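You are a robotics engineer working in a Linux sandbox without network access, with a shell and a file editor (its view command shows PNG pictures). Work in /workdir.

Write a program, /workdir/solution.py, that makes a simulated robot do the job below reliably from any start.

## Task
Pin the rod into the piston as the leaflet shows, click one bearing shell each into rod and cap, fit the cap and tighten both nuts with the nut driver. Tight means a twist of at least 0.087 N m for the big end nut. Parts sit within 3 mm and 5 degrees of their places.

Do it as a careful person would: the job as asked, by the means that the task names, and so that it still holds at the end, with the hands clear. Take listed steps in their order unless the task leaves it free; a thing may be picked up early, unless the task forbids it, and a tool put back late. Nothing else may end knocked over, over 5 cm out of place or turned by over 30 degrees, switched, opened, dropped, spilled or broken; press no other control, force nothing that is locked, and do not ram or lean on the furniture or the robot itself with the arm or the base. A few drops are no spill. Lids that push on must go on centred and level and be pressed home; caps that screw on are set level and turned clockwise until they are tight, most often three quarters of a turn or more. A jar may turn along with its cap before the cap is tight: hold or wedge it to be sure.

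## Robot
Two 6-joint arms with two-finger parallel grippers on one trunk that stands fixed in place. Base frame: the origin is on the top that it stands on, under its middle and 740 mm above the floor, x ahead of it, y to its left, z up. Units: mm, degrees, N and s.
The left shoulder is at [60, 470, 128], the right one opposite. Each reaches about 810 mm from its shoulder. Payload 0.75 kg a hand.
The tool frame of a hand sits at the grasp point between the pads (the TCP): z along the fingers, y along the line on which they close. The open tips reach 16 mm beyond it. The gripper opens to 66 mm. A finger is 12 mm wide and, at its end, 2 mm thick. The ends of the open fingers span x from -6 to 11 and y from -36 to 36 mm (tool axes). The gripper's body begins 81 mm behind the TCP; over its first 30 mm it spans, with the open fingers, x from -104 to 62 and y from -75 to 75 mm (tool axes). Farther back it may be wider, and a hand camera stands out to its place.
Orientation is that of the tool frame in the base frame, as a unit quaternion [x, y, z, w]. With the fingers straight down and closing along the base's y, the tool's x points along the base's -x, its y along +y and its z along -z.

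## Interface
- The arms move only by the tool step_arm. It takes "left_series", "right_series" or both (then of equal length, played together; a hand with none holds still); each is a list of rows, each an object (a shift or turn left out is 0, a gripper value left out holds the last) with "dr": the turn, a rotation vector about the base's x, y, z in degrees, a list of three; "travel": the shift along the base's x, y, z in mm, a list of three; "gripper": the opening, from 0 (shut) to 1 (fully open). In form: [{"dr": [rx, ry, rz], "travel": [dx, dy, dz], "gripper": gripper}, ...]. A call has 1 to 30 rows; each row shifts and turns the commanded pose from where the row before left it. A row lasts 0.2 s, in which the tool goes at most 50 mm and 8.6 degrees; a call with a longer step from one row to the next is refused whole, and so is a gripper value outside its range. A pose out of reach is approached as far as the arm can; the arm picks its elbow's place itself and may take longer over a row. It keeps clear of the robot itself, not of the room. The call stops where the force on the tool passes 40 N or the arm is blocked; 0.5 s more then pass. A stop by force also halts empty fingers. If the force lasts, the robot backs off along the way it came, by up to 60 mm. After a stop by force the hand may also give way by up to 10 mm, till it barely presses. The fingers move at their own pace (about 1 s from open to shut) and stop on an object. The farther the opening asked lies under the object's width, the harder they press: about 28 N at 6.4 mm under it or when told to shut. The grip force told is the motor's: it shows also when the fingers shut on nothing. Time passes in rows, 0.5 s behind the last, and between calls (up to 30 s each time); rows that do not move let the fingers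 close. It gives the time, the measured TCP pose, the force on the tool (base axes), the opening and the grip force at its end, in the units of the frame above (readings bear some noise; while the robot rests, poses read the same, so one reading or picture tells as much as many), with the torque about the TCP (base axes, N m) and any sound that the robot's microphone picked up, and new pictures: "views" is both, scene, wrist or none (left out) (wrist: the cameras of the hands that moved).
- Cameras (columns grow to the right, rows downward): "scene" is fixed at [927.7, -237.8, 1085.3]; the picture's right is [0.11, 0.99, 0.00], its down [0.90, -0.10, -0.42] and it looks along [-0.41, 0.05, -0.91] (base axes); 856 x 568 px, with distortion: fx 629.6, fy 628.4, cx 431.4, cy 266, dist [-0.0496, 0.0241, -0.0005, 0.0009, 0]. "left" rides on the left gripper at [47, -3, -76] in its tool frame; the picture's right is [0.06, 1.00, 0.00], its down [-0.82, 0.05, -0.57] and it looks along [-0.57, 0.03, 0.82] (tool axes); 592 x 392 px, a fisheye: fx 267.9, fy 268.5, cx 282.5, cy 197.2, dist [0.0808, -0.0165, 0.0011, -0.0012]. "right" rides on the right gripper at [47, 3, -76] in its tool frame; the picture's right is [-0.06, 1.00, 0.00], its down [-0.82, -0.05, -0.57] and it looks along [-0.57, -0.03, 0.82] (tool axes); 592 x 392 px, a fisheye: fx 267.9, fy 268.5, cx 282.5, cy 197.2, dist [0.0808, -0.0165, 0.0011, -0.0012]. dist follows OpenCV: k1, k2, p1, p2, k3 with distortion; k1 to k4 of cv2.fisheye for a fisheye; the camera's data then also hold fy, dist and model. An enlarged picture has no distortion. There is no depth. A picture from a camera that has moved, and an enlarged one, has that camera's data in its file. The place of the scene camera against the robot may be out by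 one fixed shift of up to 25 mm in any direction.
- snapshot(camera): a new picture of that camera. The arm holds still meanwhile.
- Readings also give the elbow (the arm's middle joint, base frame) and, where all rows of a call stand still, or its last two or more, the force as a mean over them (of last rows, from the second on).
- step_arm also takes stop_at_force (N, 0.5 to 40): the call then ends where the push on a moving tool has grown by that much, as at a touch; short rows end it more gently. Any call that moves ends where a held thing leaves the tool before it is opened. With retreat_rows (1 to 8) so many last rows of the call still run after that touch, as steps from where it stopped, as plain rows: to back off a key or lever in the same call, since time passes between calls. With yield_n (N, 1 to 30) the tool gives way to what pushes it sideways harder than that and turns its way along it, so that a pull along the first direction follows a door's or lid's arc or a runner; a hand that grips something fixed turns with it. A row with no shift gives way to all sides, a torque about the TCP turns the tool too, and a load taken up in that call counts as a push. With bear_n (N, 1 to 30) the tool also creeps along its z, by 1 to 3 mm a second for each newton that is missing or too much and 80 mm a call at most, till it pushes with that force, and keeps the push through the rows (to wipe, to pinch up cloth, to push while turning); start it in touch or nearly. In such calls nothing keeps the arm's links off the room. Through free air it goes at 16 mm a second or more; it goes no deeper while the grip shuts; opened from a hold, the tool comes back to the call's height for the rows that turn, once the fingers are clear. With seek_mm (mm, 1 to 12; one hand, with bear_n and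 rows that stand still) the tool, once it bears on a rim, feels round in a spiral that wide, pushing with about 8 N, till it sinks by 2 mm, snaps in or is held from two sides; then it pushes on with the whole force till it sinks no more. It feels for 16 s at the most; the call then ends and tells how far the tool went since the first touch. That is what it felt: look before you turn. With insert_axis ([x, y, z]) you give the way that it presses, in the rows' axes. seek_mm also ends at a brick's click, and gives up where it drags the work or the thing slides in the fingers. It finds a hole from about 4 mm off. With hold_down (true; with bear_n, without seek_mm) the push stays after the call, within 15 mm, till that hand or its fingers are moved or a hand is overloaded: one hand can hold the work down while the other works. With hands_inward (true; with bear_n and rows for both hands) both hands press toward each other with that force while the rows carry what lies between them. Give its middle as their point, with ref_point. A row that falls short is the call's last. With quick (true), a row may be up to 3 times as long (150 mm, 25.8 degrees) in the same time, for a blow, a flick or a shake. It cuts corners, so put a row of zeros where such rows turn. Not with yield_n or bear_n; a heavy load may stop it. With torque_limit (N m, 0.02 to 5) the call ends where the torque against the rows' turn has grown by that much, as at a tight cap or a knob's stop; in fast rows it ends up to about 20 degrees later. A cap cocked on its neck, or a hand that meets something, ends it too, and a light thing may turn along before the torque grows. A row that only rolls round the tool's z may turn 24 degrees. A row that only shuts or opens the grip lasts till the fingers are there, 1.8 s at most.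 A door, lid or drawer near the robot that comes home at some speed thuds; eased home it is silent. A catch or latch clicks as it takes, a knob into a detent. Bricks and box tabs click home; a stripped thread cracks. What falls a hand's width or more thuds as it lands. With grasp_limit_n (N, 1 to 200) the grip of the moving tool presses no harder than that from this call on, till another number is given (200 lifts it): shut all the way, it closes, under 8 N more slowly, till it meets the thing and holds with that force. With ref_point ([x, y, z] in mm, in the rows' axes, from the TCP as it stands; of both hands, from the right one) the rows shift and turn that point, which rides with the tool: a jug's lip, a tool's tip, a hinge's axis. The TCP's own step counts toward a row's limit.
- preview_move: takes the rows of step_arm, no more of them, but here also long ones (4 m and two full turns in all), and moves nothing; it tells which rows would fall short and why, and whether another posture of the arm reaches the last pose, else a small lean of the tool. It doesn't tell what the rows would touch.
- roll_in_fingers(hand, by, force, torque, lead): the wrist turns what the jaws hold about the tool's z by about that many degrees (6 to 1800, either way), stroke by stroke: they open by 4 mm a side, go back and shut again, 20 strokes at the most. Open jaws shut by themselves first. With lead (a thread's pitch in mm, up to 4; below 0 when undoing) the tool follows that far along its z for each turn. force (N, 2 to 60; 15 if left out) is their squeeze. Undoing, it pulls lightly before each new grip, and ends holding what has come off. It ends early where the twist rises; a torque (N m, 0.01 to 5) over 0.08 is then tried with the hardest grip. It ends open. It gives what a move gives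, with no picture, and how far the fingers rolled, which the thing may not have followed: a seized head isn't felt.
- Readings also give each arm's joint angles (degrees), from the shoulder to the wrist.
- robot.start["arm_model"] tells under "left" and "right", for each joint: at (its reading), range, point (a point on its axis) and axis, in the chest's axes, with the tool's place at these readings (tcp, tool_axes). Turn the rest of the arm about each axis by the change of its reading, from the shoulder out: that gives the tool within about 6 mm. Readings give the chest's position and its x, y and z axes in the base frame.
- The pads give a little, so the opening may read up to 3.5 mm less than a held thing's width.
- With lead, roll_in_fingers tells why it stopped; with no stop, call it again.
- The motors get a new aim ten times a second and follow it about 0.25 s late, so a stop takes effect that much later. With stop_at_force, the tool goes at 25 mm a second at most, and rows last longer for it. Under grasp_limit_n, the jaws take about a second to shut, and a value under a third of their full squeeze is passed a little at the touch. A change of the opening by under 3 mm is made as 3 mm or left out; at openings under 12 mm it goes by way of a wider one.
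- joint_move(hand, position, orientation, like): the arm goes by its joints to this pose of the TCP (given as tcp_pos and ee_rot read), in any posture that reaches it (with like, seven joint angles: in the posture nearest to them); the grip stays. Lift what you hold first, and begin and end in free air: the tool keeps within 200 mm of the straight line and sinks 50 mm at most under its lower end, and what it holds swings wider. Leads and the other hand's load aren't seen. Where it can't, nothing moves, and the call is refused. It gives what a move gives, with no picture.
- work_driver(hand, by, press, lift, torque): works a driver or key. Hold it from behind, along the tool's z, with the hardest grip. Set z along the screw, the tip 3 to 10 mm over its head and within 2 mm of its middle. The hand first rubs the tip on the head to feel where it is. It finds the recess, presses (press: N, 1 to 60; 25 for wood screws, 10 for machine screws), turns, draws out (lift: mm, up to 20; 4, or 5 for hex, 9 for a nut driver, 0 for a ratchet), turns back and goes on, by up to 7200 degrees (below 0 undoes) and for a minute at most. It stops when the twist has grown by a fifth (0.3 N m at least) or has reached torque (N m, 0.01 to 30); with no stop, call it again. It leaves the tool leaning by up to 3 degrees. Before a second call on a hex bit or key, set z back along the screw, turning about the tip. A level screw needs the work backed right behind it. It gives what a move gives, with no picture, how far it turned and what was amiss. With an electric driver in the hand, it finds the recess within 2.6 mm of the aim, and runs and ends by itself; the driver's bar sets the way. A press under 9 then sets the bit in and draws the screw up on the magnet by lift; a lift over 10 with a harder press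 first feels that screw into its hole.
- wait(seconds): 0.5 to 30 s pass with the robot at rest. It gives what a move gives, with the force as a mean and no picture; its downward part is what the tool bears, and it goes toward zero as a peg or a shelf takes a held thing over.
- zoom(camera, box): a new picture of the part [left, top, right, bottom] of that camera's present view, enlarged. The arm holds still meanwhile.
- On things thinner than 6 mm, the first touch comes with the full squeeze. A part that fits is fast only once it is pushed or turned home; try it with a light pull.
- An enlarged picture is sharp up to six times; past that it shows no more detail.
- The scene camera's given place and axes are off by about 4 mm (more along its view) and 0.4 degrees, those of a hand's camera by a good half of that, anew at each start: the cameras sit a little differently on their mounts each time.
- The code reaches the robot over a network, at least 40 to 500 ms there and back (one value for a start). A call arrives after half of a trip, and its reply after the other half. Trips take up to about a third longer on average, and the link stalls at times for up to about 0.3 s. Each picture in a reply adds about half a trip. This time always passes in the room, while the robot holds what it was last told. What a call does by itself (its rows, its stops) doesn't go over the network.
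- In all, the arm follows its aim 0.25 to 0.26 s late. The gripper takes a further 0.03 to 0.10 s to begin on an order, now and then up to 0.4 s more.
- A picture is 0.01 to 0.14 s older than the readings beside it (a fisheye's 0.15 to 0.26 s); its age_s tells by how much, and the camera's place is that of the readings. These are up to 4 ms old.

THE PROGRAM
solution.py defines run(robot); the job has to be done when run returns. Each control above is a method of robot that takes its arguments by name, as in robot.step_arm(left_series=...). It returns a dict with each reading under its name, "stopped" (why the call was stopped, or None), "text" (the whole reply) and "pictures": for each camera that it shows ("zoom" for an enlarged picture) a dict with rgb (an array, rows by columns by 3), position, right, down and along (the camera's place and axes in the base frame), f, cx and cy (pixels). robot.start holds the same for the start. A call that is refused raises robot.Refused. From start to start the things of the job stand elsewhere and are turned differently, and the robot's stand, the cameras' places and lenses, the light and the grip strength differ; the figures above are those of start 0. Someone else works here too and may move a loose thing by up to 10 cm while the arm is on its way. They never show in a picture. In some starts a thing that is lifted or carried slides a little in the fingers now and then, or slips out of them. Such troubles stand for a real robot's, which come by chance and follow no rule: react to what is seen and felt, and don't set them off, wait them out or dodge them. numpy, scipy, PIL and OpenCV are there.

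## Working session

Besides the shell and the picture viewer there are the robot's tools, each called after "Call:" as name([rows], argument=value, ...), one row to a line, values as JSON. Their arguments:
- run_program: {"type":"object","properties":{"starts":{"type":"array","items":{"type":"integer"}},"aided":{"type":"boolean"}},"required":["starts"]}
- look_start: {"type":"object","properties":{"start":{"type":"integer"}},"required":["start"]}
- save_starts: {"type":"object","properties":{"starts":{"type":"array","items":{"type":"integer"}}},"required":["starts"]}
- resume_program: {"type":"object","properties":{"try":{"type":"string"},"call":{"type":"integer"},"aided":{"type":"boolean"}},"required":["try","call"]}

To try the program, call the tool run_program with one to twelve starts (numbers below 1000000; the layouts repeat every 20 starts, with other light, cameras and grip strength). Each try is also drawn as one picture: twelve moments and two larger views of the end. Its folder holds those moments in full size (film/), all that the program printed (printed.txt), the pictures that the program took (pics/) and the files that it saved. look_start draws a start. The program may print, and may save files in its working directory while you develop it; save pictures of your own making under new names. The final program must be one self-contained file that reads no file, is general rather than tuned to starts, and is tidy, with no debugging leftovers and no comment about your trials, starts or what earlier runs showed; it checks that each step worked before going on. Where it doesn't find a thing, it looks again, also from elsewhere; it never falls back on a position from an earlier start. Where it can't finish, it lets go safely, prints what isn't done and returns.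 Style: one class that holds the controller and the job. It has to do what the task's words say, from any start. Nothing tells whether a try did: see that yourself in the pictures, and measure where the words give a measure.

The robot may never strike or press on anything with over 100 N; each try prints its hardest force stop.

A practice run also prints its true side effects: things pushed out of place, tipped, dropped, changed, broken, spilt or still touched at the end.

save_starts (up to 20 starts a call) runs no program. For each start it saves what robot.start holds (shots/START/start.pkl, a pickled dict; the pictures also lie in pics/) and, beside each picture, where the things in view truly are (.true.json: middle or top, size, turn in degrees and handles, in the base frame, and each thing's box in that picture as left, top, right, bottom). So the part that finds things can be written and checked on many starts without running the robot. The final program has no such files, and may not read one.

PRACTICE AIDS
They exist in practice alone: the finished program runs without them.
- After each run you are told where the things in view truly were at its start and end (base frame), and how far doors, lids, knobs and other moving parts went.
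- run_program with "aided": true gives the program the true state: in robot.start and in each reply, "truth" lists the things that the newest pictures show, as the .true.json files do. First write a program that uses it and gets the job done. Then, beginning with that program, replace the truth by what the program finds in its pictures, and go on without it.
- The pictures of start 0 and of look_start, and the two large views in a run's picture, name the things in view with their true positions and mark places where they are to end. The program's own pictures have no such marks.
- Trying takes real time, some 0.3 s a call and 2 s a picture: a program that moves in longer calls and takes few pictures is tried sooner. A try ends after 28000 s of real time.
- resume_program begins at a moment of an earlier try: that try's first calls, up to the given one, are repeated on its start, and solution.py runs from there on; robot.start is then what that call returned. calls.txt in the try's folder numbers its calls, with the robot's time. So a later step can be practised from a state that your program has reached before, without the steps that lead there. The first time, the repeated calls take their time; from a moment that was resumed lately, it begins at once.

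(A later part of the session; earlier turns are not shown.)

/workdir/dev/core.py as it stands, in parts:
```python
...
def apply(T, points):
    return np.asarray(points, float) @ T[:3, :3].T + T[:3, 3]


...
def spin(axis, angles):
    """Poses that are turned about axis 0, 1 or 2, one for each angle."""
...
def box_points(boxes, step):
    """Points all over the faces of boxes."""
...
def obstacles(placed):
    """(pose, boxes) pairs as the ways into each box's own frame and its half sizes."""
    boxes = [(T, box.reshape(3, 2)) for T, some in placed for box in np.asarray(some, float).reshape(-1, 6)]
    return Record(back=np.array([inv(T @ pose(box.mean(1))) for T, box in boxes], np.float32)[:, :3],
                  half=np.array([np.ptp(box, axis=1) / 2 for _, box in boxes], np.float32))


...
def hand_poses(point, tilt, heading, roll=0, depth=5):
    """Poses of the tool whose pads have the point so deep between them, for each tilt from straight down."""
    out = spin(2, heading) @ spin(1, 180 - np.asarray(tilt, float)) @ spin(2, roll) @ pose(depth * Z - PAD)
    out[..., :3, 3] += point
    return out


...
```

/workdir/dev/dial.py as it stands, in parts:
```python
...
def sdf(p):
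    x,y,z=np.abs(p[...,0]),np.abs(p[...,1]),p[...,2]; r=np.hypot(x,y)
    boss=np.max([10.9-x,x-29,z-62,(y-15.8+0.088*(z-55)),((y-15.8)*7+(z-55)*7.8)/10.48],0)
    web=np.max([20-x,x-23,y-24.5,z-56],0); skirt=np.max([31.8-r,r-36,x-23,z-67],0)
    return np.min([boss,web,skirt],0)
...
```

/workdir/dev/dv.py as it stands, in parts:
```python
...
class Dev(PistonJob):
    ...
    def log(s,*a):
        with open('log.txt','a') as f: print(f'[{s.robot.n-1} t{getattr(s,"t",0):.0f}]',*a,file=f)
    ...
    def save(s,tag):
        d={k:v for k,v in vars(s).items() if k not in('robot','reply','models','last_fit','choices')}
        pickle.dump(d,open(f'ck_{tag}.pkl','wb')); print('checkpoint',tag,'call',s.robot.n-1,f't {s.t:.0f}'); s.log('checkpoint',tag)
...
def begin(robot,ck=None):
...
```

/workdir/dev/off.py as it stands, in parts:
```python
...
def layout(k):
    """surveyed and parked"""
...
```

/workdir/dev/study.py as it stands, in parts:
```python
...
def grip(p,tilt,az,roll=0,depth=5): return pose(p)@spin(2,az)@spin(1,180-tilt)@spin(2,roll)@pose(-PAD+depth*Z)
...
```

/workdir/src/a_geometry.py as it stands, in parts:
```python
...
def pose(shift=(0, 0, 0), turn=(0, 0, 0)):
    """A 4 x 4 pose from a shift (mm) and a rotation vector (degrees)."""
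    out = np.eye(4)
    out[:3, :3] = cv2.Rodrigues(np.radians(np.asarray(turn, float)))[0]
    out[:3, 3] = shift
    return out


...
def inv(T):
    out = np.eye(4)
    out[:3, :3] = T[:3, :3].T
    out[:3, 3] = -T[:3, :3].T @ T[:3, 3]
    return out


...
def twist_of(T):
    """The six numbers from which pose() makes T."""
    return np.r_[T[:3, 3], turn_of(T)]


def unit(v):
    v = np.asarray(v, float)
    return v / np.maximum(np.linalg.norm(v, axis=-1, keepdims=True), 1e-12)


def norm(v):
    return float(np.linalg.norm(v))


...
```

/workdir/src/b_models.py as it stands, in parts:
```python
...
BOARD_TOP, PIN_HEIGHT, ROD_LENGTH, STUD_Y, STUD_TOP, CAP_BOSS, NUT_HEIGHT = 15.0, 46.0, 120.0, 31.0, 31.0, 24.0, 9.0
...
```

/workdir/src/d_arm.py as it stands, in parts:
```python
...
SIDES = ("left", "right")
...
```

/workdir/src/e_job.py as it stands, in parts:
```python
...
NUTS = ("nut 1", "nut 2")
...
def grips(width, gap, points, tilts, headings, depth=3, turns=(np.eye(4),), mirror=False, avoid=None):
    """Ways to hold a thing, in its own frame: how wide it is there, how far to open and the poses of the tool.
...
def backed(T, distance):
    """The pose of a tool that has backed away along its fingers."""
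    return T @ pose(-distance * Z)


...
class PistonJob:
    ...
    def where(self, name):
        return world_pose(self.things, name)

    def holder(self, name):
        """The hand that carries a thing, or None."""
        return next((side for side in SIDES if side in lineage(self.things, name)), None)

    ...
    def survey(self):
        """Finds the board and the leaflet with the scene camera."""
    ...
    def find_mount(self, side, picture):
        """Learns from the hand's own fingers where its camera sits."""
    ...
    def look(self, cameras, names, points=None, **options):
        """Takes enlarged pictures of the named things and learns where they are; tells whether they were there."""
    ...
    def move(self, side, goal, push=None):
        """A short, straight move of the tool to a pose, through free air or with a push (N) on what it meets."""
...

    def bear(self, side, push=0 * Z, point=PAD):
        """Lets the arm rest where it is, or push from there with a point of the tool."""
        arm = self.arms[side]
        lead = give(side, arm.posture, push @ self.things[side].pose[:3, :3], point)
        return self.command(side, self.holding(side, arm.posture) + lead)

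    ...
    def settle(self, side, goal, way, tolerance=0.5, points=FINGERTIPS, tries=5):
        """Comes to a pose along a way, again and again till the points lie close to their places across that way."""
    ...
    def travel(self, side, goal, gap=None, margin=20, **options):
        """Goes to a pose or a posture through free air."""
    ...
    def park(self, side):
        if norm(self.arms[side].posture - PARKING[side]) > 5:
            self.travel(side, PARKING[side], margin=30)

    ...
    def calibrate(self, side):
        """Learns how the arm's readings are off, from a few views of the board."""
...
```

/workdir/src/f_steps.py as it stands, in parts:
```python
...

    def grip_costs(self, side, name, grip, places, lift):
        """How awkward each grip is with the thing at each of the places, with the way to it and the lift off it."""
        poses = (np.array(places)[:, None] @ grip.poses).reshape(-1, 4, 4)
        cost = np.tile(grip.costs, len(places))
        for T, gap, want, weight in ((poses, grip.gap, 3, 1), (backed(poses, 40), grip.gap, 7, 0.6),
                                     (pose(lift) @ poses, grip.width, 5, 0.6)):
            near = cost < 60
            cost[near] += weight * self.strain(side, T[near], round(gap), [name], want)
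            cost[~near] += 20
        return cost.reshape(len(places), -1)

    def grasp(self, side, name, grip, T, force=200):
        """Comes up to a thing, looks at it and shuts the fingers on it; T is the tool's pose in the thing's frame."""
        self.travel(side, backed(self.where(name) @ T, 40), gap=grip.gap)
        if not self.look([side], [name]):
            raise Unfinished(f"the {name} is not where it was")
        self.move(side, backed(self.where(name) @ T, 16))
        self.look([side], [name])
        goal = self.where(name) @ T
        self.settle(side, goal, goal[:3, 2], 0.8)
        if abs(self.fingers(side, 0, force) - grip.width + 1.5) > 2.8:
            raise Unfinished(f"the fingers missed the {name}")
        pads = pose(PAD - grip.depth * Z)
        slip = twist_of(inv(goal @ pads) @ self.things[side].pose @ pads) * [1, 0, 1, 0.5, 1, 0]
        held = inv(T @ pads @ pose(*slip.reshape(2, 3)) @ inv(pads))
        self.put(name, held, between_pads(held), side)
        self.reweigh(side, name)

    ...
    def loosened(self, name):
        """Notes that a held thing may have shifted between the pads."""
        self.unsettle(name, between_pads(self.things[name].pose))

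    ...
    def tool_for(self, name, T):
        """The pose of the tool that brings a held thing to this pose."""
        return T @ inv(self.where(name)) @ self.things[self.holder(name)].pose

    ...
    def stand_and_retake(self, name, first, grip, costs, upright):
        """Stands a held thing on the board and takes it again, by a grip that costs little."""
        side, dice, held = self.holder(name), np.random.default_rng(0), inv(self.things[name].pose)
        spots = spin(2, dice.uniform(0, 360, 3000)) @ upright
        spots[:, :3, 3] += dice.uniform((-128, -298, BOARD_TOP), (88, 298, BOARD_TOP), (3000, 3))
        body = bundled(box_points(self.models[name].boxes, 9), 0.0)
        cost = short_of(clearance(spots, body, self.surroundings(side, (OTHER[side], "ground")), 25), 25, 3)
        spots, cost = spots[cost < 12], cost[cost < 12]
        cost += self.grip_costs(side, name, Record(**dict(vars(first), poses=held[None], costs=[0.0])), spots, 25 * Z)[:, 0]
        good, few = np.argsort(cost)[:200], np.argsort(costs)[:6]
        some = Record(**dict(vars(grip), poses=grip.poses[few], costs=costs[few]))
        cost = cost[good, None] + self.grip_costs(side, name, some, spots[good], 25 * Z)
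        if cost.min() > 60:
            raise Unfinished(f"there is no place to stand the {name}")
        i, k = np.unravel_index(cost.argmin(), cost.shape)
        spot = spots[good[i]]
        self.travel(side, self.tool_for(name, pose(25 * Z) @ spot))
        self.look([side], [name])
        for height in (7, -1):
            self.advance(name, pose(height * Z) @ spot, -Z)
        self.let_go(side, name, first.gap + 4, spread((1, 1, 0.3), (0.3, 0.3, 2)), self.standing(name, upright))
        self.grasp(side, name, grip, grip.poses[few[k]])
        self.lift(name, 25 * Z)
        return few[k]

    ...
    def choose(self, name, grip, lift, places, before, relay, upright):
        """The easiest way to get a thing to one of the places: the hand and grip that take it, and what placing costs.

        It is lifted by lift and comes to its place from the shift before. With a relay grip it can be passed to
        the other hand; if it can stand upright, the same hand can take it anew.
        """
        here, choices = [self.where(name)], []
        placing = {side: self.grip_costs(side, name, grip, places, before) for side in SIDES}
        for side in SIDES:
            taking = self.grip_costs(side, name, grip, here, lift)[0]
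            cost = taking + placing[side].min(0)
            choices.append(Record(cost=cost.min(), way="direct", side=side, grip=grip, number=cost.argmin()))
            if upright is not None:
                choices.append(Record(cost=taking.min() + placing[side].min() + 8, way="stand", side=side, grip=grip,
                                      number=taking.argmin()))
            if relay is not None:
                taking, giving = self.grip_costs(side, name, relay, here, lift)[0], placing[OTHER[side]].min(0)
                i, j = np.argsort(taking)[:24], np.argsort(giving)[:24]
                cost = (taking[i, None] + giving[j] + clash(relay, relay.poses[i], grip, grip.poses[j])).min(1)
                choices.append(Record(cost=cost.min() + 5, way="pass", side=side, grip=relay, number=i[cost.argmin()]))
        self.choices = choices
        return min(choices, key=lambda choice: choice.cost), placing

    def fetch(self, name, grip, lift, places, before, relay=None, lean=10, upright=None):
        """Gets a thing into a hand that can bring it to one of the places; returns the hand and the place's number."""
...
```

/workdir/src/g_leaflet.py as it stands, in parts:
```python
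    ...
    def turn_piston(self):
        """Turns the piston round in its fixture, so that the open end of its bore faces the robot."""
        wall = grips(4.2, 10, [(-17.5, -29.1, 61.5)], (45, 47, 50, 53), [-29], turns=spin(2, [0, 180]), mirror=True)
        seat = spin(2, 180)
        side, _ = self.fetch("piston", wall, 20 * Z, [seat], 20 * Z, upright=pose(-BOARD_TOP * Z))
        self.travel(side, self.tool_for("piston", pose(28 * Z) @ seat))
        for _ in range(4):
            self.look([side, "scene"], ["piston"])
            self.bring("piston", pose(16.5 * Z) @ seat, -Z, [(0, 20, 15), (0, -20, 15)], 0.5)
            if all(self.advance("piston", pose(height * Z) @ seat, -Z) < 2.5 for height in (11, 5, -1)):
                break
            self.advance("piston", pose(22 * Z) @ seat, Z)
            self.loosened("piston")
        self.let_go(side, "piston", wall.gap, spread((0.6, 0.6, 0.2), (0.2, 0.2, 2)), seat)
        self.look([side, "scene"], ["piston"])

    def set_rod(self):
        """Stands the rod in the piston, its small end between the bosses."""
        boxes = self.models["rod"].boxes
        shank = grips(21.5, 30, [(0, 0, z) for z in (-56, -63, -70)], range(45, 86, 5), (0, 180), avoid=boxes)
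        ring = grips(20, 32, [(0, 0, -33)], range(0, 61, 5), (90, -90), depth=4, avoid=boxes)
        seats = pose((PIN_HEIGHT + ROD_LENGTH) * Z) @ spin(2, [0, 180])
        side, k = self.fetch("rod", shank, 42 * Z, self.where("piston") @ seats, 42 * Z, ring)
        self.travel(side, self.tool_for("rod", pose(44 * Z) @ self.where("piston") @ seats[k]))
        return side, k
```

View /workdir/pics/m.png

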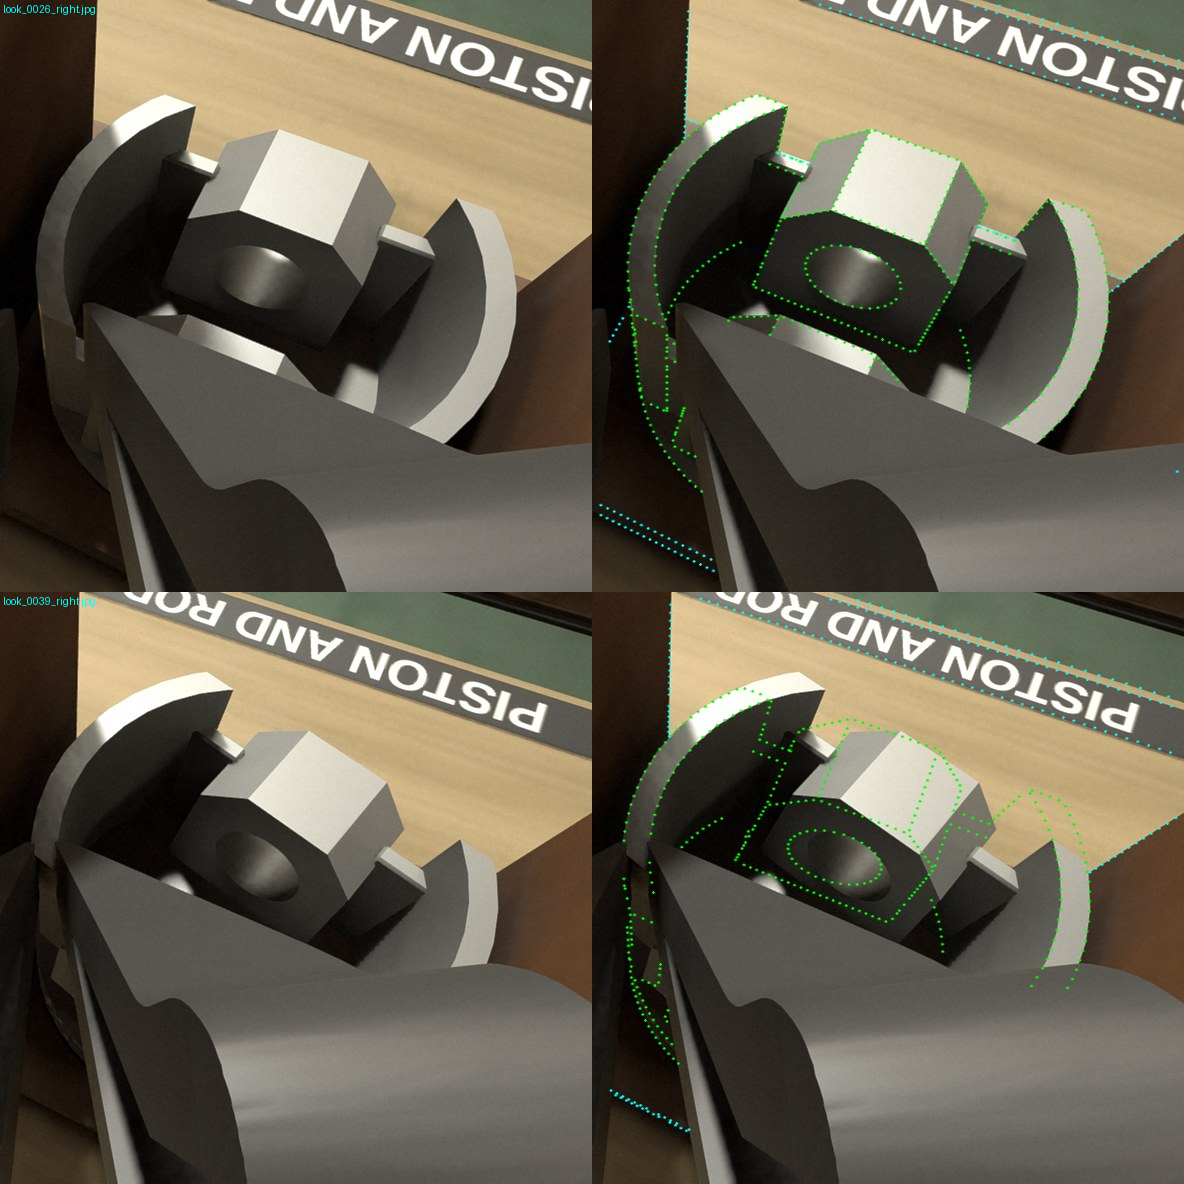

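```bash
cd /workdir/dev && cat > s1.py <<'E'
from dial import *
J=layout(0); B=obstacles([(np.eye(4),J.models['board'].boxes[3:9])])
def fpts(gap):
    P=np.concatenate([box_points([np.array([np.interp(h,S[:,0],S[:,1]),np.interp(h,S[:,0],S[:,2]),gap/2+np.interp(h,S[:,0],S[:,3]),gap/2+np.interp(h,S[:,0],S[:,4]),h,h])],1.5) for h in np.r_[16.1:0:-1.0,0:-40:-2.0]]); return np.r_[P,P*[1,-1,1]]
pad=np.array([(x,0,h) for h in np.arange(16,-2,-.5) for x in np.arange(np.interp(h,S[:,0],S[:,1]),np.interp(h,S[:,0],S[:,2]),.5)])
def post(w): return np.hypot(np.maximum(np.abs(w[:,0])-22,0),np.maximum(40.2-np.abs(w[:,1]),0)).min()
def ev(p,tilt,up,v=False):
    th,z,dh,r,gap,el=p; P=fpts(gap)
    T=hand_poses(np.array([r*np.cos(np.radians(th)),r*np.sin(np.radians(th)),z]),tilt,th-270+dh,180*up,3)
    d=apply(spin(2,th-270+dh),np.array([-np.sin(np.radians(el)),0,np.cos(np.radians(el))])); W=apply(T,P)
    own=min(sdf(W+s*d).min() for s in np.arange(0,13,1.5)); po=min(post(W+s*d) for s in (0,5,10))
    w=apply(T,pad); m=(w[:,2]<67)&(w[:,0]>-23); area=m.sum()/4
    if v: print(tilt,up,p.round(1),'own %.1f post %.1f area %.0f'%(own,po,area),'point',(r*np.cos(np.radians(th))).round(1),(r*np.sin(np.radians(th))).round(1),'heading %.1f'%(th-270+dh))
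    return min(own,po+0.7)-0.15*max(A-area,0)-0.1*max(abs(dh+3)-3,0)
for A in (60,80):
 for tilt in (42,46,50):
  for up in (1,):
    d=np.random.default_rng(0); p=np.array([237,62,-2,33.5,12,tilt]); b=ev(p,tilt,up)
    for i in range(500):
        q=p+d.normal(size=6)*np.array([1.5,.6,2,.4,.8,10])*(1.1-i/500)*(d.random(6)<.6); s=ev(q,tilt,up)
        if s>=b: p,b=q,s
    ev(p,tilt,up,True)
print('old'); ev(np.array([239,61.5,2,34,10,53]),53,1,True); ev(np.array([239,61.5,3,34,10,47]),47,1,True)
E
python s1.py
```

```text
42 1 [236.4  65.1  -5.6  33.   14.    2.7] own 3.8 post 3.1 area 60 point -18.2 -27.4 heading -39.2
46 1 [237.5  65.5  -5.4  32.8  14.   32.8] own 3.6 post 3.0 area 60 point -17.6 -27.7 heading -37.9
50 1 [239.2  66.   -5.8  32.7  13.8  41.6] own 3.4 post 2.7 area 60 point -16.7 -28.0 heading -36.7
42 1 [238.9  64.   -3.3  32.6  13.7  18.6] own 3.3 post 2.6 area 80 point -16.8 -27.9 heading -34.4
46 1 [240.   64.3  -5.5  33.   12.8  26.1] own 3.2 post 2.5 area 81 point -16.5 -28.6 heading -35.5
50 1 [242.6  65.1  -4.6  32.3  13.6  60.5] own 2.9 post 2.2 area 80 point -14.9 -28.6 heading -32.0
old
53 1 [239.   61.5   2.   34.   10.   53. ] own 0.0 post 3.3 area 100 point -17.5 -29.1 heading -29.0
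47 1 [239.   61.5   3.   34.   10.   47. ] own 0.8 post 2.7 area 98 point -17.5 -29.1 heading -28.0
```

```bash
cd /workdir && cat > dev/ed.py <<'E'
def sub(f,a,b,n=1):
    f='/workdir/'+({'m':'src/b_models.py','c':'src/c_fit.py','d':'src/d_arm.py','e':'src/e_job.py','f':'src/f_steps.py','g':'src/g_leaflet.py','a':'src/a_geometry.py','dv':'dev/dv.py'}.get(f,f))
    s=open(f).read(); assert s.count(a)>=1,(f,a); assert n==0 or s.count(a)==1,('many',f,a); open(f,'w').write(s.replace(a,b))
def method(f,name,text):
    """replaces a method (or appends it)"""
    import re
    f='/workdir/'+({'e':'src/e_job.py','f':'src/f_steps.py','g':'src/g_leaflet.py'}.get(f,f)); s=open(f).read()
    m=re.search(r'^    def '+name+r'\(.*?(?=^\n    def |^\n    # ----|\Z)',s,re.S|re.M)
    text=text.strip('\n')+'\n'
    open(f,'w').write(s[:m.start()]+text+s[m.end():] if m else s+'\n'+text)
E
cd dev && python - <<'E'
from ed import *
sub('e','''    def bear(self, side''','''    def glide(self, side, goal, step=12, push=None):
        """Goes straight to a pose in short moves, which keep closer to the line than a long one does."""
        start = self.things[side].pose
        twist = twist_of(inv(start) @ goal).reshape(2, 3)
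        count = int(norm(twist[0]) / step) + 1
        for k in range(count):
            self.move(side, start @ pose(*twist * (k + 1) / count), push)

    def bear(self, side''')
sub('f','''    def grip_costs(self, side, name, grip, places, lift):
        """How awkward each grip is with the thing at each of the places, with the way to it and the lift off it."""''','''    def grip_costs(self, side, name, grip, places, way):
        """How awkward each grip is with the thing at each of the places, and shifted along its way from there."""''')
sub('f','''(pose(lift) @ poses, grip.width, 5, 0.6)):''','''*((pose(shift) @ poses, grip.width, 5, 0.6) for shift in way)):''')
sub('f','''        self.look([side], [name])
        goal = self.where(name) @ T
''','''        self.look([side], [name])
        goal = self.where(name) @ T
        if grip.gap - grip.width < 10:
            self.settle(side, backed(goal, 11), goal[:3, 2], 0.8)
            self.move(side, backed(goal, 6))
''')
sub('f','spots, 25 * Z)','spots, [25 * Z])'); sub('f','spots[good], 25 * Z)','spots[good], [25 * Z])'); sub('f','self.lift(name, 25 * Z)','self.lift(name, [25 * Z])')
method('f','lift','''
    def lift(self, name, way):
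        """Lifts a thing that the fingers have just taken by these shifts, and sees how they hold it."""
        side = self.holder(name)
        start = self.things[side].pose
        self.move(side, pose(5 * unit(way[0])) @ start, 0 * Z)
        for shift in way:
            self.glide(side, pose(shift) @ start, 14)
        self.loosened(name)
        self.look([side], [name])
''')
sub('f','''        It is lifted by lift and comes to its place from the shift before. With a relay grip it can be passed to
        the other hand; if it can stand upright, the same hand can take it anew.''','''        The shifts of lift lead it off its place, those of before off the new one. With a relay grip it can be passed
        to the other hand; if it can stand upright, the same hand can take it anew.''')
sub('g','''wall = grips(4.2, 10, [(-17.5, -29.1, 61.5)], (45, 47, 50, 53), [-29],''','''wall = grips(4.2, 13, [(-16.8, -28.3, 63.6)], (40, 43, 46, 48), [-35],''')
sub('g','''        seat = spin(2, 180)
        side, _ = self.fetch("piston", wall, 20 * Z, [seat], 20 * Z, upright=pose(-BOARD_TOP * Z))
        self.travel(side, self.tool_for("piston", pose(28 * Z) @ seat))
''','''        seat, way = spin(2, 180), [20 * Z, 26 * Z - 58 * X]
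        side, _ = self.fetch("piston", wall, way, [seat], way, upright=pose(-BOARD_TOP * Z))
        self.travel(side, self.tool_for("piston", pose(way[1]) @ seat))
        self.look([side], ["piston"])
        self.glide(side, self.tool_for("piston", pose(24 * Z) @ seat))
''')
sub('g','''shank, 42 * Z, self.where("piston") @ seats, 42 * Z, ring)''','''shank, [42 * Z], self.where("piston") @ seats, [42 * Z], ring)''')
E
cd ..; python build.py x3; cat > dev/x3.py <<'E'
from dv import *
import traceback
def run(robot):
    J=begin(robot); J.survey()
    for side in SIDES: J.find_mount(side,robot.start['pictures'][side])
    for side in SIDES: J.park(side)
    for side in SIDES: J.calibrate(side); J.park(side)
    J.log('nuts',[J.where(n)[:3,3] for n in NUTS if n in J.things]); J.save('cal')
    try: J.turn_piston(); J.log('piston',twist_of(spin(2,180)@J.where('piston'))); J.save('turned')
    except Exception: J.log(traceback.format_exc()[-700:])
E
python build.py x3
```

```text
(no output)
```

Call:
run_program(starts=[0,1])

```text
start 0: the program ran to its end; ended at 43 s after 21 calls; force stops 0; side effects: none; picture: runs/039_start0/film.png
truly, at the start (base frame, mm): forged piston rod middle [485.0, -130.0, 100.0], turned 90.0 degrees; wrist pin middle [615.0, -120.0, 35.0], turned 90.0 degrees; big end cap middle [485.0, 190.0, 34.0], turned 90.0 degrees; bearing shell middle [615.0, -240.0, 35.0], turned 90.0 degrees; bearing shell middle [515.0, -240.0, 35.0], turned 90.0 degrees; big end nut middle [395.0, 108.0, 20.0], turned 117.0 degrees; big end nut middle [457.0, 264.0, 20.0], turned -54.0 degrees; mailer leaflet middle [233.0, -860.0, 173.0], turned 90.0 degrees; piston leaflet middle [243.0, -34.0, 133.0], turned 90.0 degrees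; stubby nut driver middle [575.0, 310.0, 64.0], turned 90.0 degrees; piston parts board middle [535.0, 30.0, 81.0], turned 90.0 degrees; slipper piston middle [555.0, 30.0, 41.0], turned 90.0 degrees; cylinder head leaflet middle [27.0, -860.0, 173.0], turned 90.0 degrees
truly, at the end (base frame, mm): forged piston rod middle [485.0, -130.0, 100.0], turned 90.0 degrees; wrist pin middle [615.0, -120.0, 35.0], turned 90.0 degrees; big end cap middle [485.0, 190.0, 34.0], turned 90.0 degrees; bearing shell middle [615.0, -240.0, 35.0], turned 90.0 degrees; bearing shell middle [515.0, -240.0, 35.0], turned 90.0 degrees; big end nut middle [395.0, 108.0, 20.0], turned 117.0 degrees; big end nut middle [457.0, 264.0, 20.0], turned -54.0 degrees; stubby nut driver middle [575.0, 310.0, 64.0], turned 90.0 degrees; piston leaflet middle [243.0, -34.0, 133.0], turned 90.0 degrees
checkpoint cal call 21 t 42

start 1: the program ran to its end; ended at 35 s after 21 calls; force stops 0; side effects: none; picture: runs/039_start1/film.png
truly, at the start (base frame, mm): forged piston rod middle [485.0, -130.0, 100.0], turned 90.0 degrees; wrist pin middle [615.0, -120.0, 35.0], turned 90.0 degrees; big end cap middle [485.0, 190.0, 34.0], turned 90.0 degrees; bearing shell middle [615.0, -240.0, 35.0], turned 90.0 degrees; bearing shell middle [515.0, -240.0, 35.0], turned 90.0 degrees; big end nut middle [421.0, 72.0, 20.0], turned -57.0 degrees; big end nut middle [457.0, 124.0, 20.0], turned -70.0 degrees; piston leaflet middle [256.0, 148.0, 133.0], turned 87.0 degrees; mailer leaflet middle [234.0, -860.0, 173.0], turned 90.0 degrees; piston parts board middle [535.0, 30.0, 81.0], turned 90.0 degrees; slipper piston middle [555.0, 30.0, 41.0], turned 90.0 degrees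; stubby nut driver middle [575.0, 310.0, 64.0], turned 90.0 degrees; cylinder head leaflet middle [28.0, -860.0, 173.0], turned 90.0 degrees
truly, at the end (base frame, mm): forged piston rod middle [485.0, -130.0, 100.0], turned 90.0 degrees; wrist pin middle [615.0, -120.0, 35.0], turned 90.0 degrees; big end cap middle [485.0, 190.0, 34.0], turned 90.0 degrees; bearing shell middle [615.0, -240.0, 35.0], turned 90.0 degrees; bearing shell middle [515.0, -240.0, 35.0], turned 90.0 degrees; big end nut middle [421.0, 72.0, 20.0], turned -57.0 degrees; big end nut middle [457.0, 124.0, 20.0], turned -70.0 degrees; piston leaflet middle [256.0, 148.0, 133.0], turned 87.0 degrees; stubby nut driver middle [575.0, 310.0, 64.0], turned 90.0 degrees
checkpoint cal call 21 t 35
```

```bash
cd /workdir && for r in runs/039_start0 runs/039_start1; do sed -n '/checkpoint cal/,$p' $r/log.txt | cut -c1-150; done
```

```text
[21 t42] checkpoint cal
[21 t42] choose piston [('ld', 28020.2), ('ls', 61.5), ('rd', 24075.1), ('rs', 168.4)] tilt 48 head -35 x [ 0.55 -0.38  0.74] at [-27. -21.  70.] 0.0s
[21 t42] Traceback (most recent call last):
  File "solution.py", line 10, in run
    try: J.turn_piston(); J.log('piston',twist_of(spin(2,180)@J.where('piston'))); J.save('turned')
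         ~~~~~~~~~~~~~^^
  File "/workdir/dev/core.py", line 1530, in turn_piston
    side, _ = self.fetch("piston", wall, way, [seat], way, upright=pose(-BOARD_TOP * Z))
              ~~~~~~~~~~^^^^^^^^^^^^^^^^^^^^^^^^^^^^^^^^^^^^^^^^^^^^^^^^^^^^^^^^^^^^^^^^
  File "/workdir/dev/core.py", line 1501, in fetch
    raise Unfinished(f"no hand can bring the {name} to its place")
core.Unfinished: no hand can bring the piston to its place

[21 t35] checkpoint cal
[21 t35] choose piston [('ld', 30206.5), ('ls', 77.1), ('rd', 23504.9), ('rs', 61.9)] tilt 48 head 35 x [0.55 0.38 0.74] at [-27.  21.  70.] 0.0s
[21 t35] Traceback (most recent call last):
  File "solution.py", line 10, in run
    try: J.turn_piston(); J.log('piston',twist_of(spin(2,180)@J.where('piston'))); J.save('turned')
         ~~~~~~~~~~~~~^^
  File "/workdir/dev/core.py", line 1530, in turn_piston
    side, _ = self.fetch("piston", wall, way, [seat], way, upright=pose(-BOARD_TOP * Z))
              ~~~~~~~~~~^^^^^^^^^^^^^^^^^^^^^^^^^^^^^^^^^^^^^^^^^^^^^^^^^^^^^^^^^^^^^^^^
  File "/workdir/dev/core.py", line 1501, in fetch
    raise Unfinished(f"no hand can bring the {name} to its place")
core.Unfinished: no hand can bring the piston to its place
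```

```bash
cd /workdir; ls; wc -l src/*.py dev/*.py
```

```text
build.py
dev
lay.py
mont.py
pics
runs
shots
solution.py
src
start0
   267 src/a_geometry.py
   188 src/b_models.py
   186 src/c_fit.py
   222 src/d_arm.py
   488 src/e_job.py
   171 src/f_steps.py
    30 src/g_leaflet.py
    17 dev/an1.py
    17 dev/an10.py
    19 dev/an11.py
     9 dev/an12.py
    23 dev/an2.py
     8 dev/an3.py
    15 dev/an4.py
    27 dev/an5.py
    17 dev/an6.py
    14 dev/an7.py
    16 dev/an8.py
     6 dev/an9.py
    59 dev/ba.py
    23 dev/ba1.py
    10 dev/ba2.py
     6 dev/calls.py
  1552 dev/core.py
    33 dev/dial.py
     9 dev/dial2.py
    35 dev/dial3.py
    71 dev/dv.py
    10 dev/ed.py
    72 dev/fing.py
   268 dev/geo.py
    35 dev/kin.py
     8 dev/m1.py
     9 dev/m2.py
     9 dev/mv.py
    31 dev/off.py
    17 dev/plot.py
    53 dev/pmodel.py
    20 dev/rec.py
    23 dev/s1.py
     7 dev/st1.py
     9 dev/st2.py
    37 dev/study.py
     8 dev/t1.py
    17 dev/t_arm.py
    13 dev/t_ctl.py
    21 dev/t_ctl2.py
    20 dev/t_ctl3.py
    16 dev/t_ctl4.py
    12 dev/t_ctl5.py
    21 dev/t_err.py
    31 dev/t_err2.py
    13 dev/t_fing.py
    11 dev/t_mount.py
    18 dev/t_noise.py
    26 dev/t_scene.py
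    20 dev/t_set.py
     9 dev/t_set2.py
     6 dev/t_set3.py
     4 dev/t_set4.py
     8 dev/t_zoom.py
    39 dev/tools.py
    27 dev/tri0.py
    37 dev/tri1.py
    38 dev/tri2.py
    18 dev/x1.py
    21 dev/x2.py
    10 dev/x3.py
    30 dev/x4.py
    25 dev/x5.py
    25 dev/x6.py
    37 dev/x7.py
    13 dev/x8.py
    31 dev/x_collect.py
    18 dev/x_creep.py
  4789 total
```

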